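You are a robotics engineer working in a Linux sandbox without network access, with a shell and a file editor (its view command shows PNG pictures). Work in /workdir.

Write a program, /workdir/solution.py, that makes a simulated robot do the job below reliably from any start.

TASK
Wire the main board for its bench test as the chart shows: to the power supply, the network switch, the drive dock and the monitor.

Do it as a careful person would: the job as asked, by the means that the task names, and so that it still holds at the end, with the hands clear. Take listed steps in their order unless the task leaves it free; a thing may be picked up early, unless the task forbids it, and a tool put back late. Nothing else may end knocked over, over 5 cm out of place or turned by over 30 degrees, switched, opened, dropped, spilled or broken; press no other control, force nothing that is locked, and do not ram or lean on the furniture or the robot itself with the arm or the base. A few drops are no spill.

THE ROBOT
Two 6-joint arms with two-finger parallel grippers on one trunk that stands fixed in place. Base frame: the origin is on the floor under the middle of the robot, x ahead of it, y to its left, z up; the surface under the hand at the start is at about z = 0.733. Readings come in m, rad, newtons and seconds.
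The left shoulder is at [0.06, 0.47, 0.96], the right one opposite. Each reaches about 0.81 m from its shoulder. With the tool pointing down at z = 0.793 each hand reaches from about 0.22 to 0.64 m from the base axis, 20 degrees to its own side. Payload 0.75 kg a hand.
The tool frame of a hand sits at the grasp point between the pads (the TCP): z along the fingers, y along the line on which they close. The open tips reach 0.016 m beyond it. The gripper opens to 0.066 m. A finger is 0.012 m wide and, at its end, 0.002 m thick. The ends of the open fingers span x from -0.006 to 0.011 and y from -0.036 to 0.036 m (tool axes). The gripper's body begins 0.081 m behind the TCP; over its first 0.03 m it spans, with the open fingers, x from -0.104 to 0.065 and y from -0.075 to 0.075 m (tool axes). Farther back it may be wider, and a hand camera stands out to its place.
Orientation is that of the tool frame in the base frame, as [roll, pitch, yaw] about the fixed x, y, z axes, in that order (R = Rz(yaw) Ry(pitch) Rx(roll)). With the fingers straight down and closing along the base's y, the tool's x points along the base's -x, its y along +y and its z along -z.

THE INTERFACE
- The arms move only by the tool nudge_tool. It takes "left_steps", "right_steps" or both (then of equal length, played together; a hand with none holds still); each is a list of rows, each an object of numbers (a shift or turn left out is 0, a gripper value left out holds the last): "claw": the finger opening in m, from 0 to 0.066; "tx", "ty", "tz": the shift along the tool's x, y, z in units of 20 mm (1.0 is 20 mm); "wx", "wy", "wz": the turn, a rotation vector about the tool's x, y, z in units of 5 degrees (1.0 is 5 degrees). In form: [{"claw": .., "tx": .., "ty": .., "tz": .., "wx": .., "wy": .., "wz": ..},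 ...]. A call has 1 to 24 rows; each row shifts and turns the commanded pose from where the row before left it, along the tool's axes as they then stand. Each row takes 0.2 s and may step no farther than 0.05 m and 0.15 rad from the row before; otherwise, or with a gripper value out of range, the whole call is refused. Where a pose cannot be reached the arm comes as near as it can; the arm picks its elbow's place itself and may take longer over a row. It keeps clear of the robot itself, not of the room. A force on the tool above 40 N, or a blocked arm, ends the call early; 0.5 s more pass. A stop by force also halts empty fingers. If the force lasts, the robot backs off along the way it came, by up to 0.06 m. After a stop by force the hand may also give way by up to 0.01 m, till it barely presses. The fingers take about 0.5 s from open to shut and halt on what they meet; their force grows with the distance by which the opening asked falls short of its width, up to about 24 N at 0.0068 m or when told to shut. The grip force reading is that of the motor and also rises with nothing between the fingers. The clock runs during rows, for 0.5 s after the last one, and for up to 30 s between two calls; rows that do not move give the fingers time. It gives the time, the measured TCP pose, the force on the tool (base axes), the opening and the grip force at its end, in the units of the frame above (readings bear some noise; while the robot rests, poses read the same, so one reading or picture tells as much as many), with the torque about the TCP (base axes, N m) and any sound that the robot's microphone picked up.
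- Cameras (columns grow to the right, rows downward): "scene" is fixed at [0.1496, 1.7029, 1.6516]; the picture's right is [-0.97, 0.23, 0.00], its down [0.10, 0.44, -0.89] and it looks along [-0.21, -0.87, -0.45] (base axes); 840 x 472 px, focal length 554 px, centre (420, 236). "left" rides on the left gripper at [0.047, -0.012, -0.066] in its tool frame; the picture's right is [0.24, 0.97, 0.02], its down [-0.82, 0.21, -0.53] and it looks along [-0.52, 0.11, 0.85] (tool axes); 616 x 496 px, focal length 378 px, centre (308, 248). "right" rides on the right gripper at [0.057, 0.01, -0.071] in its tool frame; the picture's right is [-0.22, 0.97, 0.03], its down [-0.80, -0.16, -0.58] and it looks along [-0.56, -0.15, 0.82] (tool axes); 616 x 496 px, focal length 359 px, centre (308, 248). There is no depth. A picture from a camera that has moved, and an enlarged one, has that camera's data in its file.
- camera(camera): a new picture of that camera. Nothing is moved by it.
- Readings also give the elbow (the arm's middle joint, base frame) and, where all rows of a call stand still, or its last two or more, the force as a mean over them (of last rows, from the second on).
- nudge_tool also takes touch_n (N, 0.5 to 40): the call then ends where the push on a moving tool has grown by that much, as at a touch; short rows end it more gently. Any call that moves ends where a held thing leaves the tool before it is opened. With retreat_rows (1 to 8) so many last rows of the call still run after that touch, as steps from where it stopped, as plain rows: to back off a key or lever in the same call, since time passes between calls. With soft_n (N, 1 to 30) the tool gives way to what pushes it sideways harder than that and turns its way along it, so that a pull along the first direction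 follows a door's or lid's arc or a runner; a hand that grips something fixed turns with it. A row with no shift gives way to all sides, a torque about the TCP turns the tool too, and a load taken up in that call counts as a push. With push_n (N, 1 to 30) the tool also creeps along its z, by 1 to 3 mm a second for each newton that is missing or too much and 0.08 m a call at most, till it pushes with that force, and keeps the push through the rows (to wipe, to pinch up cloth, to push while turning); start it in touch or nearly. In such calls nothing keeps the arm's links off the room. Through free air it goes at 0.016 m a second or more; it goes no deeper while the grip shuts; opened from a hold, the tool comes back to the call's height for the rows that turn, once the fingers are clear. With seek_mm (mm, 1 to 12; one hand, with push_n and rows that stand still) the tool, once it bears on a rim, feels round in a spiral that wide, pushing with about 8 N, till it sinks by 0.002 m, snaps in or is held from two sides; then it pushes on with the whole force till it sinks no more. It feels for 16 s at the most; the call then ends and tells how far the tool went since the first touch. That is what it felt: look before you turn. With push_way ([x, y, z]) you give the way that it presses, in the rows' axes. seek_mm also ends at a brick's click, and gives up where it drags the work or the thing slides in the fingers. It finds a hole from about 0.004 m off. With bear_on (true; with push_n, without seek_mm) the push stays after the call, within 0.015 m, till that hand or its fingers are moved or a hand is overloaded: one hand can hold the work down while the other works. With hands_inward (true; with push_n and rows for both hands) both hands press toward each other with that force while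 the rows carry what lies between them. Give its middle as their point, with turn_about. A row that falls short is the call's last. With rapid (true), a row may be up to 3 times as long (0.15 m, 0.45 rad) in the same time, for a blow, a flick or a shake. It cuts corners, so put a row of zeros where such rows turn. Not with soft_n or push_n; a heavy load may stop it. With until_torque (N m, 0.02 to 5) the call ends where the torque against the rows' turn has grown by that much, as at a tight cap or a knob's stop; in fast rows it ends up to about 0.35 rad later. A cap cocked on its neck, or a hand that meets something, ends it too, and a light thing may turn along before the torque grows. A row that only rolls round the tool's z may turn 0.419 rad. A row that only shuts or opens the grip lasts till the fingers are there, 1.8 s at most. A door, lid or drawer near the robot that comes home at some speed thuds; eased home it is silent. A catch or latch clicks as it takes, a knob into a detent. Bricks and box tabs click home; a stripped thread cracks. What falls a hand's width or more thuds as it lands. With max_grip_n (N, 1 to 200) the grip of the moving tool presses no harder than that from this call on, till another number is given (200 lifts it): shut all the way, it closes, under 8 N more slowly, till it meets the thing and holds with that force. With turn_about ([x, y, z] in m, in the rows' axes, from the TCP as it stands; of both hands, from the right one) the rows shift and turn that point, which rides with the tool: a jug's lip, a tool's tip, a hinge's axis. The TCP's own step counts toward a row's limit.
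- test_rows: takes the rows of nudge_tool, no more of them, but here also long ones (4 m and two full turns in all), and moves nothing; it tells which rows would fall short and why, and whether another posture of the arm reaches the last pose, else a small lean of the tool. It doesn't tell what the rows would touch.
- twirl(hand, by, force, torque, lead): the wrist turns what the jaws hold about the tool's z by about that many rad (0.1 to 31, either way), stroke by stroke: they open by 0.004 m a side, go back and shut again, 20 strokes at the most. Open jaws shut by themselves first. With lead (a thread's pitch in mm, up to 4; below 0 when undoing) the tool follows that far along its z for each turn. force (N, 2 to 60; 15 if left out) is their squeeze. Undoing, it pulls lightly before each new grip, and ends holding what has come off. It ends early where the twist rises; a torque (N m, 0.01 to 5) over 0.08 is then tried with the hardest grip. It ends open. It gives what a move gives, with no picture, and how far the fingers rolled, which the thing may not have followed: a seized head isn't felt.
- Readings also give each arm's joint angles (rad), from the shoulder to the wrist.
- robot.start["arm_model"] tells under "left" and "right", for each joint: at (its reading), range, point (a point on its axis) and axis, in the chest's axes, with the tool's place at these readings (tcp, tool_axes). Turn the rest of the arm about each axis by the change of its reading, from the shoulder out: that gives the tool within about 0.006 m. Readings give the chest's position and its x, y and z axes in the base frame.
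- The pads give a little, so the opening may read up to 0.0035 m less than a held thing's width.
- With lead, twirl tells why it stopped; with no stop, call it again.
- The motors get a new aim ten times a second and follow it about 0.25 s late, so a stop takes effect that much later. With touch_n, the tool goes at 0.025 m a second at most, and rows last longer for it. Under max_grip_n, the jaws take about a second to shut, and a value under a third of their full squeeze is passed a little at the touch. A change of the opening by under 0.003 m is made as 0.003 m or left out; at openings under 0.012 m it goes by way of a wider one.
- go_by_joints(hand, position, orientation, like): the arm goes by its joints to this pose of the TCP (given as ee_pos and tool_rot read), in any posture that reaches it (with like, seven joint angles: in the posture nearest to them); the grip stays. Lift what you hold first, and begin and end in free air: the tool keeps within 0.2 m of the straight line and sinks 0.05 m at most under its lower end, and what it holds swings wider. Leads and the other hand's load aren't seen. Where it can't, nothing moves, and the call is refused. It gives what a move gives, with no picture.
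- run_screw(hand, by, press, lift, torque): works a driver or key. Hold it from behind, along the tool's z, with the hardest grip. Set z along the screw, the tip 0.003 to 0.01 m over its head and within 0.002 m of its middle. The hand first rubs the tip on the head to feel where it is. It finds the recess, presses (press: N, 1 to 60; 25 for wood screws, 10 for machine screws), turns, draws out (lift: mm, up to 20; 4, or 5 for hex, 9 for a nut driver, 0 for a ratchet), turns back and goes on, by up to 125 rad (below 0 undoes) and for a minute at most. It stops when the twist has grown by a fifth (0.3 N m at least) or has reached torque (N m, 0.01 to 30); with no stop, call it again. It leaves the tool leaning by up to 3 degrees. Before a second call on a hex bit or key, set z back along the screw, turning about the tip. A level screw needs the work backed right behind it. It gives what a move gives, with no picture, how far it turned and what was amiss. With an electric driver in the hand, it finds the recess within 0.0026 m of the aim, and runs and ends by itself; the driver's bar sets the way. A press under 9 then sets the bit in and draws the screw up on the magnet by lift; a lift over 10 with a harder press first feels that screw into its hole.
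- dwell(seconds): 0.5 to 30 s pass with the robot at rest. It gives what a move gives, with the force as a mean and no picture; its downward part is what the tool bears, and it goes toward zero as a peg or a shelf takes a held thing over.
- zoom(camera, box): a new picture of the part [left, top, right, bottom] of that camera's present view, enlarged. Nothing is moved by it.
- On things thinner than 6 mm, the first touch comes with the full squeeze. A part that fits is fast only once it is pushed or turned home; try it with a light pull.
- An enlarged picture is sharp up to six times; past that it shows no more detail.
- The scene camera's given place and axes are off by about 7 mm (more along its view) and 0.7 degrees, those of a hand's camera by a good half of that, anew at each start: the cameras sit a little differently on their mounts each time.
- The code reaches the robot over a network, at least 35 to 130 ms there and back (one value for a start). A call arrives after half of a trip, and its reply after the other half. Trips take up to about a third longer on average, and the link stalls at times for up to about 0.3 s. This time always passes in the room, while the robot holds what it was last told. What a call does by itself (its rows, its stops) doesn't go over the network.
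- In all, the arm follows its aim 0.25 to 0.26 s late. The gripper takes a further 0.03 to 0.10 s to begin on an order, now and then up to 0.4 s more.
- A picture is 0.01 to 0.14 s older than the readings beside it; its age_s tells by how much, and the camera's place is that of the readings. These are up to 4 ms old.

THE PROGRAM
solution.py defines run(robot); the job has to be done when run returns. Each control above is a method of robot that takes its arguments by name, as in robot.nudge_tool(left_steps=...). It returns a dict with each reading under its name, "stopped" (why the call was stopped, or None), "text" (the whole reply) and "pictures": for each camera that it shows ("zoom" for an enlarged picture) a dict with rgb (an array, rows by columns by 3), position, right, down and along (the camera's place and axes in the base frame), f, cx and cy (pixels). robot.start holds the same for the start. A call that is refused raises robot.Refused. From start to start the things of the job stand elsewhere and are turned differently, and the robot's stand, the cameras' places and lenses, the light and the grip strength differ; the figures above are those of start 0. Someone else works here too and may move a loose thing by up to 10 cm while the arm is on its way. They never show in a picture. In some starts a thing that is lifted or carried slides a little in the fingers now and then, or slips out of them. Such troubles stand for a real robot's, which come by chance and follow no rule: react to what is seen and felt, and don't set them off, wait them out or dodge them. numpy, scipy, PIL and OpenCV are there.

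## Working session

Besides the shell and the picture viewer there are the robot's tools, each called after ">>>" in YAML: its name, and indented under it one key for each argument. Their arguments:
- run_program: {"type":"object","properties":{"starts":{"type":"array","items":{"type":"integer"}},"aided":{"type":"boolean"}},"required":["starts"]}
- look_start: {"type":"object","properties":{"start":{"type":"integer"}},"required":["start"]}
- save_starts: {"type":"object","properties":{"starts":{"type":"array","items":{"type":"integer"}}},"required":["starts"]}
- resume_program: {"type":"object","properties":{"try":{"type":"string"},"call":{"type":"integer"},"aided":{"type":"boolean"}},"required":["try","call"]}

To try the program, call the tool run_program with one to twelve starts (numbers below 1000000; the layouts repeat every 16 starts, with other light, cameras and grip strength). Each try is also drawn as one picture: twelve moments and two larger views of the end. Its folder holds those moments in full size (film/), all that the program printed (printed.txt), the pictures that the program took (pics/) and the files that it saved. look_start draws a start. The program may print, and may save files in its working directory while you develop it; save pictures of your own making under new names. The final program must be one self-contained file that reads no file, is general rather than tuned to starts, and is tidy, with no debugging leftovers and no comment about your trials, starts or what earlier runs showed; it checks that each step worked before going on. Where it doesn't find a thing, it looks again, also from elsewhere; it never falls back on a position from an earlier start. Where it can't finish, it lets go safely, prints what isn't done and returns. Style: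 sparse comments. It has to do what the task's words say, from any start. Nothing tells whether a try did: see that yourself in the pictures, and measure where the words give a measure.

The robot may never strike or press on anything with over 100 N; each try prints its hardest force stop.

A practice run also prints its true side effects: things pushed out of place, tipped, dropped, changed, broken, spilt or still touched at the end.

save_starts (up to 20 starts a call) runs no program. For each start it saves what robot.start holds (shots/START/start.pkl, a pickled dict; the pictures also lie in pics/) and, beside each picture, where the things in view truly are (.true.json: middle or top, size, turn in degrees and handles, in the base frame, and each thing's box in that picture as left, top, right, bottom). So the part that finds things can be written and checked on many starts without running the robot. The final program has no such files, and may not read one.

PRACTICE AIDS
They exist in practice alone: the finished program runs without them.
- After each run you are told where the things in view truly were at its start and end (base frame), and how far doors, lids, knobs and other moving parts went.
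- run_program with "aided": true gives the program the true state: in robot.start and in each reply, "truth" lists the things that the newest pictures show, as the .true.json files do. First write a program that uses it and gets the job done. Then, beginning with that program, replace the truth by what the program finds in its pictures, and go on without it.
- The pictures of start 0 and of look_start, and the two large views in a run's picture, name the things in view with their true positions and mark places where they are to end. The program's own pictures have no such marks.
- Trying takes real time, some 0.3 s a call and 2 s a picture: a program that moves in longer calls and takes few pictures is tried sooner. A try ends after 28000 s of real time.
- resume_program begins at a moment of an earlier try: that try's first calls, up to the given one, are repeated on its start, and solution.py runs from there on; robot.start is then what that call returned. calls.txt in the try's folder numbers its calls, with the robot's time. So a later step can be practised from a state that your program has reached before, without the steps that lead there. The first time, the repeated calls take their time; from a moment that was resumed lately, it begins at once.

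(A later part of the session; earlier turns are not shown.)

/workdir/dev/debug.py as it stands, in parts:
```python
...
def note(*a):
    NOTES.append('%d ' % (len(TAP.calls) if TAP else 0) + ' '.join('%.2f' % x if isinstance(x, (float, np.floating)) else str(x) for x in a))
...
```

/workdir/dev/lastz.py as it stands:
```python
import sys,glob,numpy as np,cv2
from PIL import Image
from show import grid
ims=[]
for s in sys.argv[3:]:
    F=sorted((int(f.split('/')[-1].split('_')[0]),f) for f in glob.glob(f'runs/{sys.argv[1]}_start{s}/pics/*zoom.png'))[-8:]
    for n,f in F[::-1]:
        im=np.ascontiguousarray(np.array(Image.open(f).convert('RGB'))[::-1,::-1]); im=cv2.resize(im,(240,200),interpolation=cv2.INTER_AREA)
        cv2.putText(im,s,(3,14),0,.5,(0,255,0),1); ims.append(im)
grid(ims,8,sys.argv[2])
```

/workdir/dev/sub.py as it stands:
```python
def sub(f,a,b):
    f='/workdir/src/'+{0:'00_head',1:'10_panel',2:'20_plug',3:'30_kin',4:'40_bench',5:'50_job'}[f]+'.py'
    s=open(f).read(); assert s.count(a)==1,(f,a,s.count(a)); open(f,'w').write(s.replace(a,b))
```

```bash
cd /workdir && sed -n 1611,1943p solution.py
```

```text
    # ------------------------------------------------------------ holding a device

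    def plan_hold(self, arm, end, busy):
        """A pose in which this arm presses the device down while the other one works at the poses busy."""
        name, sockets = end.name, sockets_of(end.name)
        if name == "board":
            spots = [(17, y, 54.5) for colour, y in sockets.items() if colour != end.colour]
            spots += [(48, y, 31) for y in (-108, -56, 0, 56, 108)]
        else:
            spots = [(x, y, PANELS[name].size[2]) for x in (20, 38) for y in (-30, 0, 30)]
        options = []
        for (x, y, z), swing, pitch, roll in itertools.product(spots, (0, 20, -20, -40), (25, 40, 50, 60),
                                                               range(-135, 136, 45)):
            point = apply(self.panels[name], np.array([x, y, z - SOCKET_Z]) * MM * self.scale)
            out = point - arm.kin.shoulder
            R = tool_turn(np.arctan2(out[1], out[0]) + SIDE[arm.hand] * swing * DEG, pitch * DEG)
            R = R @ turn([0, 0, roll * DEG])
            T = frame(R, point - R @ FINGERTIP + abs(5 * MM * R[2, 0]) * UP)
            cost = arm.strain(raised(T, -0.015)) + arm.strain(raised(T, 0.04)) / 2
            options.append((cost + abs(y - sockets[end.colour]) / 40 + pitch / 40 + abs(roll) / 150 + (z < 40), T))
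        for cost, T in sorted(options, key=lambda item: item[0]):
            if cost > 12:
                break
            body = arm.body(T, 0)
            body = body[np.linalg.norm(body - apply(T, FINGERTIP), axis=1) > 0.03]
            if self.clearance(body).min() > 0.004 and all(
                    self.gap_to_other(arm, raised(T, height), 0, pose) > 0.013 + 0.012 * self.tries[end]
                    for pose in busy for height in (0, 0.03)):
                return T
        return None

    def hold(self, arm, name, T):
        arm.claw(0)
        self.travel(arm, raised(T, 0.03) @ shift(z=-0.06), 0.03)
        self.pressing = Hold(arm, T, levelled(self.panels[name]), 0.0)
        arm.move(raised(T, 0.03))
        arm.settle(raised(T, 0.008), 2 * MM, 2)
        force = 0.0
        for _ in range(14):
            height = arm.pose[2, 3] - T[2, 3] - 0.004
            more = arm.bear(raised(T, height), -force * UP, -UP)
            if more is None or height < -0.016 or force + more > 20:
                break
            force = max(0, force + more)
        self.pressing = self.pressing._replace(pose=raised(T, height), force=force)

    def keep_holding(self, name):
        """Takes the holding hand along if the device has slid. False if it cannot stay on its spot."""
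        arm, T, before, force = self.pressing
        panel, tip = levelled(self.panels[name]), apply(T, FINGERTIP)
        drift = (apply(panel @ inv(before), tip) - tip)[:2]
        if norm(drift) > 0.002:
            T = shift(*drift) @ T
            self.pressing = Hold(arm, T, panel, force)
            if arm.bear(T, -force * UP, -UP) is None:
                return False
        return norm((arm.pose - T)[:2, 3]) < 0.01

    def end_hold(self):
        if self.pressing:
            (arm, T, *_), self.pressing = self.pressing, None
            arm.move(raised(T, 0.03), raised(T, 0.03) @ shift(z=-0.06), step=0.012)
            with suppress(Setback):
                self.rest(arm)

    # ------------------------------------------------------------ plugging in

    def lookouts(self, arm, end):
        """Poses for the held plug, in front of its socket, from which much of the panel is seen; the best first."""
        socket, options, chosen = levelled(self.socket(*end)), [], []
        for back, side, up in itertools.product((40, 55, 70), range(-45, 46, 15), (20, 34, 48, 60)):
            plug = socket @ shift(-back * MM, side * MM, up * MM)
            y = apply(inv(socket), self.marks_in_sight(arm, end, plug, inv(self.held)))[:, 2, 1] / MM
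            worth = min(len(y), 16) + min(y.max(initial=0), 45) / 10 + min(-y.min(initial=0), 45) / 10
            cost = arm.strain(plug @ inv(self.held)) + 30 * self.tautness(end, plug)
            options.append((cost + abs(side) / 20 + abs(up - 34) / 15 - worth, plug))
        for _, plug in sorted(options, key=lambda item: item[0]):
            if all(apart(plug, other) > 0.025 for other in chosen):
                chosen.append(plug)
        return chosen[:3]

    def approach(self, arm, end):
        """Brings the plug in front of its socket and measures where the device stands now."""
        for goal in self.lookouts(arm, end):
            if apart(goal, arm.pose @ self.held) > 0.06:
                self.carry(arm, goal)
            if apart(goal, arm.pose @ self.held) > 0.008:
                self.tow(arm, [goal @ inv(self.held)])
            view = arm.look()
            self.measure_held(view, end.colour)
            if self.measure_panel(view, end.name):
                socket = levelled(self.socket(*end))
                back = 0.045 - 0.02 * self.tautness(end, socket @ shift(-0.045))
                self.tow(arm, [socket @ shift(-back, 0, 0.02) @ inv(self.held)])
                return
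        raise Setback(f"the {end.name} is no longer where it was")

    def seat(self, arm, end):
        """Where the held plug stands against its place at home in the socket."""
        return offset(levelled(self.socket(*end)), arm.pose @ self.held)

    def tip_of(self, end):
        return CHART[end.colour].tip * MM * self.scale

    def check_grip(self, arm, end):
        """Makes sure that the hand can follow the plug home, as it now sits in the fingers."""
        poses = [self.socket(*end) @ shift(x) @ inv(self.held) for x in (0, -0.035, 0.008)]
        if any(arm.room(q) < 0 or abs(q[5]) > 3.05 for q in map(arm.posture, poses)):
            raise Setback("the socket is out of reach with the plug held like this")
        if self.gap(arm, poses[0], arm.width) < -0.005:
            raise Setback("the plug has turned in the fingers")

    def line_up(self, arm, end, gaps):
        tip = self.tip_of(end)
        for k in range(22):
            gap = gaps.pop(0) if gaps else 0.004 - 0.0012 * (k % 2)
            start = arm.pose
            if not arm.move(levelled(self.socket(*end)) @ shift(-tip - gap) @ inv(self.held), step=0.007):
                break
            view = self.close_up(arm, end)
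            if not self.follow_panel(view, end.name, (arm.pose - start)[:2, 3] * (gap < 0.02 and not k)):
                self.measure_panel(view, end.name)
            if gap > 0.01:
                if not self.measure_held(view, end.colour) and not gaps:
                    raise Setback("the plug is not seen in the fingers")
                self.check_grip(arm, end)
            else:
                now = self.see_held(view, end.colour, SLIDING, True)
                if now is None or apart(now, self.held) > 0.002:
                    gaps = [0.011]
            miss = offset(levelled(self.socket(*end)), arm.pose @ self.held @ shift(tip))
            lined_up = miss[0] > -0.006 and abs(miss[1:3]).max() < 1.2 * MM and norm(miss[3:]) < 2 * DEG
            if (lined_up and not gaps) or miss[0] > 1.5 * MM:
                return
        raise Setback("the plug could not be lined up")

    def lean(self, arm, end, aim, force, way, **manner):
        """One step with the plug at its socket. Returns the force that was lacking and the plug's new depth."""
        start, depth = arm.pose @ self.held, self.seat(arm, end)[0]
        more = arm.bear(raised(aim, -self.rise) @ shift(depth) @ inv(self.held), force, way, **manner)
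        view = self.close_up(arm, end)
        too_high = (arm.pose @ self.held - aim)[2, 3] * (depth + self.tip_of(end) > MOUTH)
        self.rise = np.clip(0.9 * self.rise + 0.4 * too_high, 0, 2.5 * MM)
        along = (arm.pose @ self.held - start)[:2, 3]
        if self.follow_panel(view, end.name, along, 3):
            self.unseen = 0.0
        else:
            self.unseen += norm(along)
            if depth > (0 if self.pressing else -0.005):
                self.panels[end.name] = shift(*along) @ self.panels[end.name]
        if self.unseen > (0.04 if end.name == "board" else 0.02):
            raise Setback(f"the {end.name} is out of sight")
        now = self.see_held(view, end.colour, SLIDING, True)
        slip = 0 if now is None else offset(self.held, now)[0]
        return more, self.seat(arm, end)[0] + slip * (norm(force) > 14)

    def centring(self, arm, end, force, across):
        """Builds up the force across the socket that moves a plug stuck in its mouth to the middle."""
        miss, most = self.seat(arm, end)[1:3], np.array([min(4, 1 + 0.4 * force), 3])
        return np.clip(0.85 * across - 0.3 * most * np.sign(miss) * ramp(abs(miss), 0.1 * MM, 0.8 * MM), -most, most)

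    def enter(self, arm, end):
        """Feels the tip into the socket with a light push. False if it stays on the rim."""
        tip, first = self.tip_of(end), levelled(self.socket(*end))
        force, across = 0.0, np.zeros(2)
        for k in range(12):
            socket = levelled(self.socket(*end))
            x, y, z = self.seat(arm, end)[:3] + (tip, 0, 0)
            if abs(y) > 3 * MM or abs(z) > 3.5 * MM:
                return False
            if x > 2.2 * MM or apart(first, socket) > 0.005:
                break
            if (touching := x > -0.8 * MM) or k > 2:
                force, across = force + (0.8 if touching else 0.25), self.centring(arm, end, force, across)
            onward = 1.5 * MM * (ramp(abs(y), 0.8 * MM, 0.3 * MM) if force > 1 else 1)
            aim, push = socket @ shift(max(onward / 2, 0.6 * MM - x)), socket[:3, :3] @ (force, *across)
            if self.lean(arm, end, aim, push, socket[:3, 0], onward=onward)[0] is None:
                break
        x, y = self.seat(arm, end)[:2]
        return x + tip > 1.2 * MM and abs(y) < 1.2 * MM

    def pivot(self, name):
        """Of a device's pivot: its distance from the rail, its place across the mat and its heading on it."""
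        x, y, *_, heading = offset(self.mat, levelled(self.panels[name]) @ shift(PIVOT))
        return self.rail() - x, y, heading

    def misses_rail(self, name):
        ahead, y, heading = self.pivot(name)
        return abs(y + ahead * np.tan(heading)) > self.mat_half - 0.01

    def bearing(self, name):
        """The squarest heading on the mat at which a sliding device meets the rail within its ends."""
        ahead, y, _ = self.pivot(name)
        return -np.sign(y) * np.clip(np.arctan2(abs(y) - self.mat_half + 0.022, max(ahead, 0.05)), 0, 20 * DEG)

    def steering(self, name, force):
        """How hard, up to 1, a sliding device's socket has to go left for its back to meet the rail squarely."""
        free = ramp(force, 13, 9)
        askew = (self.pivot(name)[2] - free * self.bearing(name)) / DEG
        return np.sign(askew) * ramp(abs(askew) - 5 * free, 3, 10)

    def swing(self, arm, end):
        """Turns a device on the spot, by the plug that sticks in it, until it heads for the rail."""
        force, stuck, side = 2.0, 0, np.sign(self.pivot(end.name)[1])
        for _ in range(60):
            socket = levelled(self.socket(*end))
            if side * (self.pivot(end.name)[2] - self.bearing(end.name)) < 2 * DEG or self.tautness(end, socket) > 0.3:
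                break
            self.trails[end.name].append(levelled(self.panels[end.name]))
            aim, way = socket @ upright((PIVOT, 0, 0), -0.04 * side) @ shift(-PIVOT), side * socket[:3, 1]
            lift = np.clip(1.5 * (stuck - 1), 0, 6) * MM  # helps it over the edge of a mat
            more, depth = self.lean(arm, end, raised(aim, lift), force * way + 1.5 * socket[:3, 0], way)
            stuck = stuck + 1 if apart(socket, self.socket(*end)) < MM else 0.7 * stuck
            if more is None or stuck > 7 or self.unseen or depth + self.tip_of(end) < MOUTH:
                break
            force = np.clip(force + 0.8 * more, 0, 6)

    def push_home(self, arm, end):
        """Pushes until the plug snaps in, following the device if it slides. False if it jams in the mouth."""
        tip, first = self.tip_of(end), levelled(self.socket(*end))
        force, across, step, stuck, swings, snapped, sliding = 2.0, np.zeros(2), 0.0015, 0, 0, False, False
        for _ in range(170):
            if self.pressing and not self.keep_holding(end.name):
                arm.relax()
                self.end_hold()
                force = 6.0
            sliding |= apart(first, self.socket(*end)) > 0.004 and not self.pressing and end.name != "board"
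            steerable = not (snapped or self.unseen or self.pressing)
            giving_way = (sliding or force > 8) and force < 14 and self.seat(arm, end)[0] + tip > MOUTH
            if steerable and giving_way and swings < 5 and self.misses_rail(end.name):
                self.swing(arm, end)
                force, swings = min(force, 6), swings + 1
            if self.rail() > self.rail(without=end.name) + 0.045:
                self.draw_back(arm, end)
                raise Setback(f"the {end.name} slid past the rail")
            socket, start = levelled(self.socket(*end)), arm.pose @ self.held
            self.trails[end.name].append(levelled(self.panels[end.name]))
            steer = self.steering(end.name, force) if sliding and steerable else 0
            aim = socket @ upright((step * (1 - 0.9 * abs(steer)), 0.004 * steer, 0), -0.033 * steer)
            push = socket[:3, :3] @ (force, across[0] + (0.8 + 0.15 * force) * steer, across[1])
            wiggles = [3 * UP, -3 * UP] if stuck > 0.5 and force > 7 and not snapped else []
            more, depth = self.lean(arm, end, aim, push, socket[:3, 0], wiggles=wiggles)
            if snapped:
                return True
            if snapped := "snap" in arm.reply["text"] + arm.other.reply["text"]:
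                self.snapped.add(end)
            if depth > -0.8 * MM and force > 24:
                return True
            if more is None or force + more > 38 or self.gap(arm, arm.pose, arm.width, end.name) < -0.004:
                break
            off_centre = abs(self.seat(arm, end)[1]) > 2.5 * MM
            if (depth + tip < MOUTH + MM and off_centre) or (depth + tip < MOUTH and force > 20):
                return False
            progress = apart(start, arm.pose @ self.held)
            stuck = ramp(progress, 1.2 * MM, 0.4 * MM)
            force = max(1.5, force + 0.8 * more + 1.6 * stuck)
            across = self.centring(arm, end, force, across) if stuck > 0.5 and depth + tip < MOUTH + MM else across / 2
            step = min(1.5 * progress + 0.5 * MM, 5 * MM)
        if not snapped and depth < -1.1 * MM:
            raise Setback("the plug did not go home")
        return True

    def astray(self, name, panel):
        """How far a device is from where it stood; 1 is out of place."""
        d = offset(self.homes[name] @ shift(0.065), panel @ shift(0.065))
        return max(norm(d[:2]) / 0.05, abs(d[5]) / (30 * DEG))

    def worst_reach(self, end):
        """The cost of the hardest socket still free on this end's device, should it slide a little farther."""
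        grips = [(arm, shift(0.008), pitch * DEG) for arm in self.arms for pitch in (20, 30, 40)]
        return max((min(self.best_spin(arm, other, T @ self.grip_on(other.colour, pitch))[0] for arm, T, pitch in grips)
                    for other in set(ENDS) - self.plugged - {end} if other.name == end.name), default=0)

    def draw_back(self, arm, end):
        """Brings a device that has slid too far back along its trail, by a light pull. False if the plug came loose."""
        name, trail, force, stuck = end.name, self.trails[end.name], 0.0, 0
        to_socket, seated = inv(self.panels[name]) @ self.socket(*end), self.seat(arm, end)[0]
        for _ in range(110 * (self.astray(name, self.panels[name]) > 0.8 or self.worst_reach(end) > 6)):
            panel, in_reach = levelled(self.panels[name]), self.worst_reach(end) < 3
            trail[0] = self.homes[name] @ shift(-0.025 if in_reach or rank(end) < 2 else -0.05)
            while len(trail) > 1 and (norm(offset(panel @ to_socket, trail[-1] @ to_socket)[:2]) < 0.015
                                      or self.astray(name, trail[-1]) > self.astray(name, panel)):
                trail.pop()
            d = offset(panel @ to_socket, trail[-1] @ to_socket) * (1, 1, 0, 0, 0, 1)
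            astray, past_home = self.astray(name, panel), offset(self.homes[name], panel)[0] < -0.02
            if norm(d[:3]) < 0.005 or (in_reach and (astray < 0.6 or past_home)) or (past_home and astray > 0.75):
                break
            taut, taut_at_home = (self.tautness(end, T @ to_socket, True) for T in (panel, self.homes[name]))
            if astray < 0.9 and taut_at_home >= taut > 0.3:
                break
            way = panel[:3, :3] @ d[:3] / norm(d[:3])
            step = np.clip(d * 0.004 / norm(d[:3]), -0.035, 0.035)
            aim = raised(moved(panel @ to_socket, step), min(1.2 * stuck, 7) * MM)
            more, depth = self.lean(arm, end, aim, force * way, way)
            if "pop" in arm.reply["text"] or depth < min(-3 * MM, seated - 2.5 * MM):
                self.snapped.discard(end)
                return False
            stuck = stuck + 1 if force > 5 and apart(panel @ to_socket, self.socket(*end)) < 0.7 * MM else 0.7 * stuck
            if more is None or stuck > 11:
                break
            force = np.clip(force + 0.8 * more, 0, 12)
        return True

    def plug_in(self, arm, end):
        ajar = self.ajar.pop(end, None)
        started = ajar is not None and norm(turn_of(ajar)) < 6 * DEG
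        if ajar is None:
            self.held = self.held @ spin(-self.best_spin(arm, end, inv(self.held))[1])
            self.approach(arm, end)
        self.check_grip(arm, end)
        busy = [self.socket(*end) @ shift(x) @ inv(self.held) for x in (-0.035, 0.008)] + [arm.pose]
        hold = self.plan_hold(arm.other, end, busy)
        if hold is not None:
            self.hold(arm.other, end.name, hold)
        for k in range(5):
            self.unseen = self.rise = 0.0
            if k or not started:
                self.line_up(arm, end, [0.011] if k else [0.025, 0.011])
                started = self.enter(arm, end)
            if started and self.push_home(arm, end):
                break
            arm.relax()
        else:
            raise Setback("the plug met the rim of its socket")
        arm.relax()
        self.end_hold()
        if not self.draw_back(arm, end) and not self.push_home(arm, end):
            raise Setback("the plug came out again")
        self.plugged.add(end)
        self.loose.pop(end, None)
        arm.relax()
        self.let_go(arm)
```

```bash
cd /workdir && sed -n 988,994p src/50_job.py && cd dev && python3 - <<'E'
from sub import sub
sub(5,'''        except self.mishaps:
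            note("SETBACK",''','''        except self.mishaps as trouble:
            print(f"Setback with the {end.colour} plug for the {end.name}: {trouble}.")
            note("SETBACK",''')
E
cd .. && dev/build.sh final && diff dev/final_043.py solution.py; python3 -c "import solution"; grep -n "raise Setback" solution.py | sed 's/ \+/ /g' | cut -c1-130; grep -n "mishaps =" solution.py
```

```text
                self.lay_down(arm, place)
                self.loose[end] = place
                self.shifted[end] += not clearing
        except self.mishaps:
            note("SETBACK", traceback.format_exc().splitlines()[-1].split(": ", 1)[-1])  #D
            self.put_away(end)

2142 solution.py
1997c1997,1998
<         except self.mishaps:
---
>         except self.mishaps as trouble:
>             print(f"Setback with the {end.colour} plug for the {end.name}: {trouble}.")
1138: raise Setback("the arm was stopped on its way")
1145: raise Setback("the arm was stopped on its way")
1148: raise Setback("a lead is caught")
1216: raise Setback("its plug was not found")
1231: raise Setback(f"the {name} was not found")
1258: raise Setback("the plug slipped out of the fingers")
1441: raise Setback("the plug lies where it cannot be taken")
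1461: raise Setback("the plug is no longer where it was seen")
1484: raise Setback("the hand met something on its way down")
1490: raise Setback("the fingers did not get down beside the plug")
1498: raise Setback("the fingers did not close on the plug's sides")
1516: raise Setback("its lead cannot be taken")
1549: raise Setback("the plug does not lie as it seemed to")
1574: raise Setback("the plug does not lie as it seemed to")
1706: raise Setback(f"the {end.name} is no longer where it was")
1719: raise Setback("the socket is out of reach with the plug held like this")
1721: raise Setback("the plug has turned in the fingers")
1735: raise Setback("the plug is not seen in the fingers")
1745: raise Setback("the plug could not be lined up")
1762: raise Setback(f"the {end.name} is out of sight")
1845: raise Setback(f"the {end.name} slid past the rail")
1870: raise Setback("the plug did not go home")
1934: raise Setback("the plug met the rim of its socket")
1938: raise Setback("the plug came out again")
2022: raise Setback(f"the {end.name} was not seen")
2051: raise Setback("not found: " + ", ".join(sorted(set(PANELS) - set(self.panels))))
1090:        self.mishaps = (Setback, robot.Refused, cv2.error, np.linalg.LinAlgError)
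```

>>> run_program:
  starts: [3020,3021,3022,3023,3024,3025,3026,3027,3028,3029,3030,3031]

```text
start 3020: the program ran to its end; ended at 824 s after 890 calls; force stops 0; side effects: none; picture: runs/044_start3020/film.png
truly, at the start (base frame, m): red lead middle [0.298, 0.13, 0.742]; red plug middle [0.372, 0.186, 0.745], turned -83.0 degrees; red plug middle [0.436, 0.155, 0.745], turned -54.0 degrees; yellow lead middle [0.331, 0.087, 0.744]; yellow plug middle [0.431, 0.025, 0.746], turned -150.0 degrees; yellow plug middle [0.373, -0.032, 0.746], turned -156.0 degrees; blue lead middle [0.325, -0.227, 0.742]; blue plug middle [0.405, -0.14, 0.745], turned -53.0 degrees; blue plug middle [0.421, -0.168, 0.745], turned -47.0 degrees; white lead middle [0.319, -0.376, 0.742]; white plug middle [0.438, -0.292, 0.745], turned -68.0 degrees; white plug middle [0.424, -0.402, 0.745], turned -69.0 degrees; test monitor middle [0.618, -0.396, 0.835], turned -86.0 degrees; network switch middle [0.567, 0.126, 0.774], turned -93.0 degrees; drive dock middle [0.601, -0.26, 0.797], turned -77.0 degrees; main board test rig middle [0.57, -0.066, 0.765], turned -92.0 degrees
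truly, at the end (base frame, m): red lead middle [0.401, 0.14, 0.762]; red plug middle [0.475, 0.298, 0.781], turned -75.0 degrees; red plug middle [0.517, 0.006, 0.781], turned -87.0 degrees; yellow lead middle [0.403, 0.026, 0.757]; yellow plug middle [0.51, 0.116, 0.781], turned -85.0 degrees; yellow plug middle [0.522, -0.046, 0.781], turned -88.0 degrees; blue lead middle [0.42, -0.186, 0.758]; blue plug middle [0.525, -0.098, 0.781], turned -85.0 degrees; blue plug middle [0.538, -0.26, 0.781], turned -86.0 degrees; white lead middle [0.437, -0.285, 0.759]; white plug middle [0.529, -0.151, 0.781], turned -85.0 degrees; white plug middle [0.549, -0.401, 0.781], turned -86.0 degrees; wireless card middle [0.443, 0.508, 0.752], turned -86.0 degrees; bench power supply middle [0.544, 0.314, 0.8], turned -78.0 degrees; green memory card middle [0.437, 0.588, 0.751], turned -86.0 degrees; square processor middle [0.503, 0.593, 0.752], turned -86.0 degrees

start 3021: the program ran to its end; ended at 776 s after 833 calls; force stops 1, the hardest at 40 N; side effects: none; picture: runs/044_start3021/film.png
truly, at the start (base frame, m): red lead middle [0.358, 0.144, 0.747]; red plug middle [0.448, 0.234, 0.751], turned -73.0 degrees; red plug middle [0.5, 0.08, 0.751], turned -96.0 degrees; yellow lead middle [0.376, -0.01, 0.747]; yellow plug middle [0.524, 0.042, 0.751], turned -85.0 degrees; yellow plug middle [0.459, -0.102, 0.751], turned -104.0 degrees; blue lead middle [0.371, -0.271, 0.747]; blue plug middle [0.465, -0.146, 0.751], turned -49.0 degrees; blue plug middle [0.479, -0.284, 0.751], turned -52.0 degrees; white lead middle [0.347, -0.539, 0.739]; white plug middle [0.413, -0.43, 0.751], turned -55.0 degrees; white plug middle [0.456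, -0.496, 0.752], turned -27.0 degrees; test monitor middle [0.613, -0.461, 0.846], turned -90.0 degrees; drive dock middle [0.633, -0.314, 0.806], turned -90.0 degrees; network switch middle [0.617, 0.102, 0.782], turned -92.0 degrees; main board test rig middle [0.604, -0.115, 0.772], turned -95.0 degrees
truly, at the end (base frame, m): red lead middle [0.452, 0.096, 0.769]; red plug middle [0.553, 0.228, 0.789], turned -89.0 degrees; red plug middle [0.555, -0.036, 0.788], turned -93.0 degrees; yellow lead middle [0.443, 0.006, 0.765]; yellow plug middle [0.556, 0.1, 0.789], turned -89.0 degrees; yellow plug middle [0.557, -0.092, 0.789], turned -91.0 degrees; blue lead middle [0.442, -0.229, 0.765]; blue plug middle [0.555, -0.147, 0.788], turned -89.0 degrees; blue plug middle [0.556, -0.315, 0.789], turned -90.0 degrees; white lead middle [0.453, -0.328, 0.767]; white plug middle [0.555, -0.202, 0.789], turned -89.0 degrees; white plug middle [0.557, -0.462, 0.788], turned -90.0 degrees; green memory card middle [0.524, 0.545, 0.757], turned -90.0 degrees; test monitor middle [0.636, -0.462, 0.846], turned -90.0 degrees; square processor middle [0.59, 0.545, 0.758], turned -90.0 degrees; green memory card middle [0.523, 0.645, 0.757], turned -90.0 degrees

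start 3022: the program ran to its end; ended at 870 s after 933 calls; force stops 0; side effects: none; picture: runs/044_start3022/film.png
truly, at the start (base frame, m): red lead middle [0.345, 0.315, 0.747]; red plug middle [0.457, 0.347, 0.75], turned -109.0 degrees; red plug middle [0.459, 0.225, 0.75], turned -102.0 degrees; yellow lead middle [0.356, -0.008, 0.747]; yellow plug middle [0.397, 0.128, 0.751], turned -35.0 degrees; yellow plug middle [0.492, 0.008, 0.751], turned -40.0 degrees; blue lead middle [0.316, -0.115, 0.749]; blue plug middle [0.387, -0.093, 0.751], turned -119.0 degrees; blue plug middle [0.467, -0.146, 0.75], turned -102.0 degrees; white lead middle [0.269, -0.227, 0.747]; white plug middle [0.394, -0.27, 0.75], turned -126.0 degrees; white plug middle [0.309, -0.352, 0.75], turned -146.0 degrees; network switch middle [0.557, 0.156, 0.78], turned -103.0 degrees; drive dock middle [0.567, -0.24, 0.804], turned -103.0 degrees; test monitor middle [0.548, -0.383, 0.842], turned -81.0 degrees; bench power supply middle [0.602, 0.301, 0.806], turned -93.0 degrees
truly, at the end (base frame, m): red lead middle [0.425, 0.176, 0.769]; red plug middle [0.53, 0.304, 0.787], turned -92.0 degrees; red plug middle [0.521, 0.035, 0.787], turned -94.0 degrees; yellow lead middle [0.405, 0.087, 0.763]; yellow plug middle [0.511, 0.161, 0.787], turned -99.0 degrees; yellow plug middle [0.521, -0.019, 0.787], turned -93.0 degrees; blue lead middle [0.399, -0.155, 0.766]; blue plug middle [0.518, -0.072, 0.787], turned -92.0 degrees; blue plug middle [0.508, -0.239, 0.787], turned -98.0 degrees; white lead middle [0.404, -0.249, 0.768]; white plug middle [0.516, -0.125, 0.787], turned -92.0 degrees; white plug middle [0.497, -0.379, 0.787], turned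 -88.0 degrees; wireless card middle [0.499, 0.528, 0.757], turned -96.0 degrees; test monitor middle [0.574, -0.376, 0.842], turned -87.0 degrees; green memory card middle [0.508, 0.611, 0.757], turned -92.0 degrees; clock coin cell middle [0.571, 0.534, 0.757], turned -92.0 degrees

start 3023: the program ran to its end; ended at 1069 s after 1148 calls; force stops 0; side effects: none; picture: runs/044_start3023/film.png
truly, at the start (base frame, m): red lead middle [0.331, 0.204, 0.74]; red plug middle [0.401, 0.31, 0.743], turned -54.0 degrees; red plug middle [0.453, 0.237, 0.743], turned -54.0 degrees; yellow lead middle [0.353, 0.175, 0.742]; yellow plug middle [0.449, 0.112, 0.744], turned -153.0 degrees; yellow plug middle [0.422, 0.079, 0.744], turned -118.0 degrees; blue lead middle [0.382, -0.033, 0.74]; blue plug middle [0.497, -0.01, 0.743], turned -145.0 degrees; blue plug middle [0.461, -0.168, 0.743], turned -133.0 degrees; white lead middle [0.31, -0.322, 0.739]; white plug middle [0.372, -0.195, 0.743], turned -64.0 degrees; white plug middle [0.45, -0.334, 0.743], turned -63.0 degrees; drive dock middle [0.617, -0.168, 0.797], turned -91.0 degrees; main board test rig middle [0.585, 0.044, 0.764], turned -68.0 degrees; test monitor middle [0.655, -0.315, 0.836], turned -84.0 degrees; network switch middle [0.567, 0.269, 0.773], turned -82.0 degrees
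truly, at the end (base frame, m): red lead middle [0.408, 0.273, 0.756]; red plug middle [0.457, 0.433, 0.78], turned -87.0 degrees; red plug middle [0.53, 0.13, 0.78], turned -85.0 degrees; yellow lead middle [0.415, 0.156, 0.757]; yellow plug middle [0.517, 0.262, 0.78], turned -83.0 degrees; yellow plug middle [0.538, 0.076, 0.78], turned -85.0 degrees; blue lead middle [0.448, -0.107, 0.756]; blue plug middle [0.542, 0.021, 0.78], turned -81.0 degrees; blue plug middle [0.565, -0.185, 0.78], turned -84.0 degrees; white lead middle [0.469, -0.191, 0.763]; white plug middle [0.548, -0.032, 0.781], turned -83.0 degrees; white plug middle [0.58, -0.323, 0.78], turned -84.0 degrees; bench power supply middle [0.532, 0.434, 0.8], turned -90.0 degrees; wireless card middle [0.457, 0.579, 0.75], turned -91.0 degrees; clock coin cell middle [0.514, 0.595, 0.75], turned -84.0 degrees; network switch middle [0.593, 0.271, 0.773], turned -84.0 degrees

start 3024: the program ran to its end; ended at 988 s after 1057 calls; force stops 0; side effects: none; picture: runs/044_start3024/film.png
truly, at the start (base frame, m): red lead middle [0.308, 0.162, 0.735]; red plug middle [0.397, 0.229, 0.74], turned -92.0 degrees; red plug middle [0.442, 0.159, 0.74], turned -63.0 degrees; yellow lead middle [0.392, 0.048, 0.737]; yellow plug middle [0.519, 0.085, 0.74], turned -100.0 degrees; yellow plug middle [0.496, 0.054, 0.74], turned -83.0 degrees; blue lead middle [0.301, -0.038, 0.737]; blue plug middle [0.414, -0.027, 0.74], turned -118.0 degrees; blue plug middle [0.407, -0.128, 0.739], turned -117.0 degrees; white lead middle [0.362, -0.32, 0.736]; white plug middle [0.494, -0.302, 0.74], turned -92.0 degrees; white plug middle [0.457, -0.39, 0.74], turned -108.0 degrees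; drive dock middle [0.594, -0.279, 0.794], turned -87.0 degrees; test monitor middle [0.59, -0.427, 0.833], turned -95.0 degrees; main board test rig middle [0.588, -0.082, 0.76], turned -90.0 degrees; network switch middle [0.626, 0.112, 0.77], turned -92.0 degrees
truly, at the end (base frame, m): red lead middle [0.445, 0.157, 0.756]; red plug middle [0.548, 0.302, 0.777], turned -95.0 degrees; red plug middle [0.525, 0.0, 0.777], turned -88.0 degrees; yellow lead middle [0.434, 0.029, 0.754]; yellow plug middle [0.566, 0.12, 0.777], turned -95.0 degrees; yellow plug middle [0.53, -0.055, 0.777], turned -88.0 degrees; blue lead middle [0.416, -0.187, 0.753]; blue plug middle [0.531, -0.109, 0.777], turned -87.0 degrees; blue plug middle [0.528, -0.266, 0.777], turned -96.0 degrees; white lead middle [0.421, -0.286, 0.752]; white plug middle [0.534, -0.164, 0.777], turned -87.0 degrees; white plug middle [0.514, -0.419, 0.776], turned -97.0 degrees; test monitor middle [0.592, -0.427, 0.833], turned -95.0 degrees; wireless card middle [0.57, 0.494, 0.746], turned -95.0 degrees; bench power supply middle [0.621, 0.293, 0.796], turned -98.0 degrees; green memory card middle [0.577, 0.573, 0.746], turned -95.0 degrees

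start 3025: the program ran to its end; ended at 952 s after 985 calls; force stops 0; side effects: none; picture: runs/044_start3025/film.png
truly, at the start (base frame, m): red lead middle [0.274, 0.239, 0.735]; red plug middle [0.382, 0.298, 0.741], turned -80.0 degrees; red plug middle [0.399, 0.21, 0.741], turned -86.0 degrees; yellow lead middle [0.334, 0.068, 0.739]; yellow plug middle [0.479, 0.12, 0.741], turned -80.0 degrees; yellow plug middle [0.42, 0.012, 0.741], turned -84.0 degrees; blue lead middle [0.282, -0.053, 0.737]; blue plug middle [0.382, -0.047, 0.74], turned -119.0 degrees; blue plug middle [0.402, -0.116, 0.74], turned -91.0 degrees; white lead middle [0.325, -0.256, 0.737]; white plug middle [0.455, -0.277, 0.741], turned -122.0 degrees; white plug middle [0.397, -0.351, 0.741], turned -102.0 degrees; drive dock middle [0.585, -0.263, 0.793], turned -96.0 degrees; test monitor middle [0.557, -0.396, 0.831], turned -97.0 degrees; main board test rig middle [0.582, -0.062, 0.761], turned -100.0 degrees; network switch middle [0.608, 0.134, 0.77], turned -107.0 degrees
truly, at the end (base frame, m): red lead middle [0.48, 0.201, 0.762]; red plug middle [0.562, 0.341, 0.777], turned -130.0 degrees; red plug middle [0.545, 0.02, 0.777], turned -99.0 degrees; yellow lead middle [0.437, 0.064, 0.754]; yellow plug middle [0.559, 0.127, 0.777], turned -96.0 degrees; yellow plug middle [0.541, -0.033, 0.777], turned -97.0 degrees; blue lead middle [0.413, -0.153, 0.755]; blue plug middle [0.533, -0.085, 0.777], turned -96.0 degrees; white lead middle [0.413, -0.25, 0.753]; white plug middle [0.527, -0.137, 0.776], turned -97.0 degrees; white plug middle [0.499, -0.392, 0.777], turned -96.0 degrees; test monitor middle [0.574, -0.401, 0.831], turned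 -96.0 degrees; wireless card middle [0.566, 0.524, 0.748], turned -96.0 degrees; drive dock middle [0.59, -0.265, 0.793], turned -96.0 degrees; bench power supply middle [0.616, 0.294, 0.796], turned -132.0 degrees; green memory card middle [0.575, 0.603, 0.747], turned -96.0 degrees

start 3026: the program ran to its end; ended at 967 s after 1015 calls; force stops 1, the hardest at 40 N; side effects: none; picture: runs/044_start3026/film.png
truly, at the start (base frame, m): red lead middle [0.303, 0.309, 0.739]; red plug middle [0.389, 0.409, 0.743], turned -54.0 degrees; red plug middle [0.428, 0.318, 0.743], turned -69.0 degrees; yellow lead middle [0.346, 0.169, 0.739]; yellow plug middle [0.477, 0.196, 0.743], turned -78.0 degrees; yellow plug middle [0.45, 0.13, 0.743], turned -86.0 degrees; blue lead middle [0.354, -0.089, 0.739]; blue plug middle [0.447, -0.084, 0.742], turned -144.0 degrees; blue plug middle [0.465, -0.193, 0.742], turned -119.0 degrees; white lead middle [0.266, -0.355, 0.738]; white plug middle [0.334, -0.239, 0.743], turned -51.0 degrees; white plug middle [0.381, -0.326, 0.743], turned -39.0 degrees; drive dock middle [0.602, -0.176, 0.798], turned -87.0 degrees; network switch middle [0.57, 0.248, 0.773], turned -89.0 degrees; main board test rig middle [0.586, 0.019, 0.764], turned -90.0 degrees; test monitor middle [0.608, -0.311, 0.837], turned -87.0 degrees
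truly, at the end (base frame, m): red lead middle [0.425, 0.279, 0.769]; red plug middle [0.471, 0.441, 0.78], turned -121.0 degrees; red plug middle [0.512, 0.102, 0.78], turned -90.0 degrees; yellow lead middle [0.401, 0.147, 0.756]; yellow plug middle [0.508, 0.244, 0.78], turned -87.0 degrees; yellow plug middle [0.517, 0.046, 0.78], turned -89.0 degrees; blue lead middle [0.408, -0.104, 0.756]; blue plug middle [0.517, -0.009, 0.78], turned -87.0 degrees; blue plug middle [0.525, -0.179, 0.78], turned -88.0 degrees; white lead middle [0.421, -0.192, 0.759]; white plug middle [0.52, -0.064, 0.781], turned -87.0 degrees; white plug middle [0.531, -0.314, 0.78], turned -88.0 degrees; bench power supply middle [0.534, 0.4, 0.8], turned -124.0 degrees; wireless card middle [0.462, 0.599, 0.749], turned -87.0 degrees; clock coin cell middle [0.527, 0.607, 0.749], turned -87.0 degrees; test monitor middle [0.61, -0.31, 0.837], turned -87.0 degrees
Setback with the white plug for the monitor: the plug has turned in the fingers.

start 3027: the program ran to its end; ended at 875 s after 946 calls; force stops 1, the hardest at 40 N; side effects: none; picture: runs/044_start3027/film.png
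truly, at the start (base frame, m): red lead middle [0.316, 0.214, 0.745]; red plug middle [0.352, 0.298, 0.748], turned -55.0 degrees; red plug middle [0.419, 0.307, 0.748], turned -46.0 degrees; yellow lead middle [0.293, 0.061, 0.745]; yellow plug middle [0.406, 0.116, 0.749], turned -85.0 degrees; yellow plug middle [0.418, 0.006, 0.749], turned -96.0 degrees; blue lead middle [0.319, -0.148, 0.746]; blue plug middle [0.406, -0.09, 0.748], turned -77.0 degrees; blue plug middle [0.439, -0.127, 0.75], turned -88.0 degrees; white lead middle [0.346, -0.119, 0.746]; white plug middle [0.478, -0.125, 0.748], turned -144.0 degrees; white plug middle [0.409, -0.236, 0.748], turned -115.0 degrees; network switch middle [0.554, 0.242, 0.778], turned -86.0 degrees; bench power supply middle [0.474, 0.412, 0.804], turned -91.0 degrees; main board test rig middle [0.555, 0.038, 0.769], turned -81.0 degrees; drive dock middle [0.559, -0.153, 0.801], turned -87.0 degrees
truly, at the end (base frame, m): red lead middle [0.376, 0.249, 0.766]; red plug middle [0.426, 0.415, 0.784], turned -88.0 degrees; red plug middle [0.498, 0.104, 0.784], turned -88.0 degrees; yellow lead middle [0.385, 0.139, 0.761]; yellow plug middle [0.491, 0.236, 0.785], turned -85.0 degrees; yellow plug middle [0.505, 0.05, 0.785], turned -87.0 degrees; blue lead middle [0.421, -0.074, 0.766]; blue plug middle [0.508, -0.003, 0.784], turned -85.0 degrees; blue plug middle [0.515, -0.162, 0.785], turned -88.0 degrees; white lead middle [0.418, -0.188, 0.771]; white plug middle [0.532, -0.311, 0.784], turned 94.0 degrees; white plug middle [0.512, -0.056, 0.784], turned 95.0 degrees; bench power supply middle [0.5, 0.415, 0.804], turned -90.0 degrees; wireless card middle [0.426, 0.606, 0.755], turned -85.0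 degrees; clock coin cell middle [0.491, 0.616, 0.755], turned -85.0 degrees; green memory card middle [0.428, 0.676, 0.754], turned -76.0 degrees

start 3028: the program ran to its end; ended at 1196 s after 1394 calls; force stops 1, the hardest at 40 N; side effects: none; picture: runs/044_start3028/film.png
truly, at the start (base frame, m): red lead middle [0.322, 0.199, 0.746]; red plug middle [0.448, 0.246, 0.75], turned -91.0 degrees; red plug middle [0.43, 0.168, 0.75], turned -73.0 degrees; yellow lead middle [0.314, -0.029, 0.746]; yellow plug middle [0.398, 0.067, 0.75], turned -61.0 degrees; yellow plug middle [0.44, -0.011, 0.751], turned -59.0 degrees; blue lead middle [0.358, -0.055, 0.747]; blue plug middle [0.487, -0.105, 0.749], turned -127.0 degrees; blue plug middle [0.4, -0.167, 0.749], turned -135.0 degrees; white lead middle [0.363, -0.338, 0.746]; white plug middle [0.458, -0.244, 0.75], turned -65.0 degrees; white plug middle [0.474, -0.319, 0.75], turned -56.0 degrees; network switch middle [0.59, 0.114, 0.78], turned -87.0 degrees; bench power supply middle [0.54, 0.279, 0.807], turned -38.0 degrees; main board test rig middle [0.607, -0.097, 0.771], turned -89.0 degrees; drive dock middle [0.599, -0.296, 0.804], turned -92.0 degrees
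truly, at the end (base frame, m): red lead middle [0.401, 0.081, 0.764]; red plug middle [0.475, 0.229, 0.787], turned -54.0 degrees; red plug middle [0.531, -0.014, 0.787], turned -92.0 degrees; yellow lead middle [0.427, 0.0, 0.764]; yellow plug middle [0.534, 0.118, 0.787], turned -90.0 degrees; yellow plug middle [0.533, -0.07, 0.787], turned -89.0 degrees; blue lead middle [0.423, -0.181, 0.769]; blue plug middle [0.53, -0.123, 0.787], turned -92.0 degrees; blue plug middle [0.529, -0.296, 0.788], turned -92.0 degrees; white lead middle [0.426, -0.305, 0.763]; white plug middle [0.53, -0.178, 0.787], turned -90.0 degrees; white plug middle [0.528, -0.431, 0.787], turned -91.0 degrees; bench power supply middle [0.537, 0.273, 0.807], turned -55.0 degrees; green memory card middle [0.507, 0.564, 0.756], turned -90.0 degrees; test monitor middle [0.606, -0.432, 0.843], turned -90.0 degrees; clock coin cell middle [0.571, 0.488, 0.756], turned -90.0 degrees
Setback with the blue plug for the board: the arm was stopped on its way.

start 3029: the program ran to its end; ended at 843 s after 915 calls; force stops 1, the hardest at 40 N; side effects: none; picture: runs/044_start3029/film.png
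truly, at the start (base frame, m): red lead middle [0.259, 0.346, 0.739]; red plug middle [0.394, 0.38, 0.742], turned -87.0 degrees; red plug middle [0.357, 0.302, 0.742], turned -92.0 degrees; yellow lead middle [0.301, 0.212, 0.739]; yellow plug middle [0.383, 0.142, 0.743], turned -169.0 degrees; yellow plug middle [0.369, 0.11, 0.743], turned -123.0 degrees; blue lead middle [0.301, -0.183, 0.741]; blue plug middle [0.357, -0.127, 0.742], turned -45.0 degrees; blue plug middle [0.439, -0.125, 0.742], turned -48.0 degrees; white lead middle [0.261, -0.248, 0.739]; white plug middle [0.376, -0.28, 0.742], turned -120.0 degrees; white plug middle [0.351, -0.333, 0.742], turned -119.0 degrees; network switch middle [0.554, 0.232, 0.773], turned -87.0 degrees; bench power supply middle [0.531, 0.365, 0.801], turned -77.0 degrees; main board test rig middle [0.545, 0.024, 0.764], turned -81.0 degrees; drive dock middle [0.57, -0.173, 0.798], turned -84.0 degrees
truly, at the end (base frame, m): red lead middle [0.366, 0.211, 0.759]; red plug middle [0.459, 0.349, 0.781], turned -77.0 degrees; yellow lead middle [0.368, 0.131, 0.757]; yellow plug middle [0.478, 0.228, 0.781], turned -87.0 degrees; blue lead middle [0.384, -0.073, 0.757]; blue plug middle [0.488, -0.012, 0.78], turned -85.0 degrees; blue plug middle [0.497, -0.176, 0.781], turned -87.0 degrees; white lead middle [0.395, -0.199, 0.758]; white plug middle [0.491, -0.067, 0.781], turned -87.0 degrees; white plug middle [0.505, -0.321, 0.781], turned -87.0 degrees; bench power supply middle [0.533, 0.366, 0.801], turned -77.0 degrees; wireless card middle [0.43, 0.591, 0.749], turned -87.0 degrees; clock coin cell middle [0.495, 0.6, 0.749], turned -87.0 degrees; test monitor middle [0.585, -0.317, 0.838],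 turned -87.0 degrees; green memory card middle [0.426, 0.671, 0.748], turned -87.0 degrees; network switch middle [0.556, 0.232, 0.773], turned -87.0 degrees

start 3030: the program ran to its end; ended at 997 s after 1008 calls; force stops 1, the hardest at 40 N; side effects: none; picture: runs/044_start3030/film.png
truly, at the start (base frame, m): red lead middle [0.265, 0.288, 0.748]; red plug middle [0.399, 0.24, 0.753], turned -123.0 degrees; red plug middle [0.316, 0.194, 0.753], turned -118.0 degrees; yellow lead middle [0.312, 0.081, 0.75]; yellow plug middle [0.426, 0.139, 0.753], turned -83.0 degrees; yellow plug middle [0.436, 0.05, 0.753], turned -85.0 degrees; blue lead middle [0.254, -0.017, 0.75]; blue plug middle [0.372, 0.004, 0.753], turned -108.0 degrees; blue plug middle [0.365, -0.081, 0.752], turned -100.0 degrees; white lead middle [0.262, -0.273, 0.749]; white plug middle [0.353, -0.182, 0.753], turned -60.0 degrees; white plug middle [0.385, -0.27, 0.753], turned -75.0 degrees; drive dock middle [0.532, -0.233, 0.807], turned -99.0 degrees; test monitor middle [0.535, -0.379, 0.847], turned -96.0 degrees; network switch middle [0.571, 0.162, 0.783], turned -99.0 degrees; main board test rig middle [0.556, -0.042, 0.774], turned -102.0 degrees
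truly, at the end (base frame, m): red lead middle [0.453, 0.24, 0.778]; red plug middle [0.515, 0.402, 0.79], turned -124.0 degrees; red plug middle [0.503, 0.047, 0.79], turned -99.0 degrees; yellow lead middle [0.395, 0.089, 0.767]; yellow plug middle [0.518, 0.163, 0.79], turned -95.0 degrees; blue lead middle [0.37, -0.135, 0.767]; blue plug middle [0.474, -0.229, 0.79], turned -97.0 degrees; white lead middle [0.371, -0.235, 0.766]; white plug middle [0.459, -0.371, 0.79], turned -97.0 degrees; test monitor middle [0.537, -0.38, 0.847], turned -96.0 degrees; bench power supply middle [0.577, 0.36, 0.81], turned -125.0 degrees; wireless card middle [0.527, 0.542, 0.759], turned -96.0 degrees; drive dock middle [0.552, -0.239, 0.807], turned -97.0 degrees; green memory card middle [0.535, 0.621, 0.759], turned -96.0 degrees; clock coin cell middle [0.592, 0.54, 0.759], turned -96.0 degrees; square processor middle [0.601, 0.614, 0.759], turned -96.0 degrees

start 3031: the program ran to its end; ended at 994 s after 1110 calls; force stops 1, the hardest at 40 N; side effects: none; picture: runs/044_start3031/film.png
truly, at the start (base frame, m): red lead middle [0.268, 0.197, 0.729]; red plug middle [0.391, 0.221, 0.734], turned -100.0 degrees; red plug middle [0.376, 0.133, 0.734], turned -99.0 degrees; yellow lead middle [0.381, 0.261, 0.731]; yellow plug middle [0.484, 0.197, 0.734], turned -158.0 degrees; yellow plug middle [0.435, 0.158, 0.734], turned -153.0 degrees; blue lead middle [0.303, -0.092, 0.73]; blue plug middle [0.414, -0.122, 0.733], turned -125.0 degrees; blue plug middle [0.378, -0.203, 0.733], turned -131.0 degrees; white lead middle [0.356, -0.294, 0.73]; white plug middle [0.493, -0.299, 0.734], turned -117.0 degrees; white plug middle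 [0.439, -0.358, 0.734], turned -94.0 degrees; drive dock middle [0.556, -0.17, 0.786], turned -93.0 degrees; network switch middle [0.593, 0.225, 0.763], turned -82.0 degrees; main board test rig middle [0.601, 0.009, 0.754], turned -95.0 degrees; bench power supply middle [0.597, 0.367, 0.789], turned -63.0 degrees
truly, at the end (base frame, m): red lead middle [0.434, 0.223, 0.75]; red plug middle [0.524, 0.369, 0.77], turned -77.0 degrees; red plug middle [0.543, 0.092, 0.77], turned -93.0 degrees; yellow lead middle [0.433, 0.136, 0.747]; yellow plug middle [0.549, 0.236, 0.77], turned -91.0 degrees; yellow plug middle [0.543, 0.039, 0.77], turned -93.0 degrees; blue lead middle [0.412, -0.082, 0.746]; blue plug middle [0.54, -0.014, 0.77], turned -92.0 degrees; blue plug middle [0.507, -0.171, 0.769], turned -93.0 degrees; white lead middle [0.432, -0.199, 0.752]; white plug middle [0.538, -0.068, 0.77], turned -87.0 degrees; white plug middle [0.531, -0.333, 0.77], turned -92.0 degrees; bench power supply middle [0.594, 0.383, 0.789], turned -80.0 degrees; wireless card middle [0.522, 0.583, 0.741], turned -92.0 degrees; test monitor middle [0.606, -0.335, 0.824], turned -92.0 degrees; green memory card middle [0.525, 0.663, 0.74], turned -92.0 degrees
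```

```bash
cd /workdir && cp solution.py dev/final_044.py; for s in $(seq 3020 3031); do echo "== $s: $(cat runs/044_start$s/printed.txt | tr '\n' '|')"; done; python3 dev/lastz.py 044 v/a.png 3020 3021 3022 3023 3024 3025; python3 dev/lastz.py 044 v/b.png 3026 3027 3028 3029 3030 3031; timeout 500 python3 dev/moved.py 044 $(seq 3020 3031); awk 'length>120' solution.py | wc -l; grep -c "note(\|#D\|traceback\|open(\|truth" solution.py
```

```text
== 3020: 
== 3021: 
== 3022: 
== 3023: 
== 3024: 
== 3025: 
== 3026: Setback with the white plug for the monitor: the plug has turned in the fingers.|
== 3027: 
== 3028: Setback with the blue plug for the board: the arm was stopped on its way.|
== 3029: 
== 3030: 
== 3031: 
3020 supply 4.8cm -4deg (start -74) | switch 2.5cm +6deg (start -94) | board nancm +nandeg (start -93) | dock 0.5cm -8deg (start -78)
3021 supply nancm +nandeg (start -87) | switch 1.1cm +1deg (start -92) | board nancm +nandeg (start -94) | dock 1.4cm -0deg (start -85)
3022 supply 1.4cm +0deg (start -98) | switch 1.9cm +5deg (start -108) | board nancm +nandeg (start -98) | dock 1.7cm +5deg (start -98)
3023 supply nancm +nandeg (start -74) | switch 2.3cm -1deg (start -83) | board nancm +nandeg (start -69) | dock 2.4cm +7deg (start -91)
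3024 supply nancm +nandeg (start -94) | switch 1.5cm -6deg (start -89) | board nancm +nandeg (start -87) | dock 1.7cm -9deg (start -87)
3025 supply nancm +nandeg (start -131) | switch 2.2cm +11deg (start -106) | board nancm +nandeg (start -98) | dock 0.4cm +0deg (start -97)
3026 supply 0.8cm +3deg (start -122) | switch 2.4cm +2deg (start -86) | board nancm +nandeg (start -86) | dock 0.3cm -0deg (start -90)
3027 supply nancm +nandeg (start -91) | switch 0.4cm +1deg (start -87) | board nancm +nandeg (start -81) | dock 3.3cm +2deg (start -89)
3028 supply nancm +nandeg (start -34) | switch 1.6cm -4deg (start -83) | board nancm +nandeg (start -85) | dock 0.5cm +2deg (start -95)
3029 supply 0.5cm +0deg (start -75) | switch 0.8cm -0deg (start -85) | board nancm +nandeg (start -79) | dock 0.6cm -3deg (start -80)
3030 supply nancm +nandeg (start -123) | switch 2.1cm +3deg (start -98) | board nancm +nandeg (start -102) | dock 2.6cm +2deg (start -98)
3031 supply nancm +nandeg (start -64) | switch 0.7cm -10deg (start -83) | board nancm +nandeg (start -96) | dock nancm +nandeg (start -93)
0
0
```

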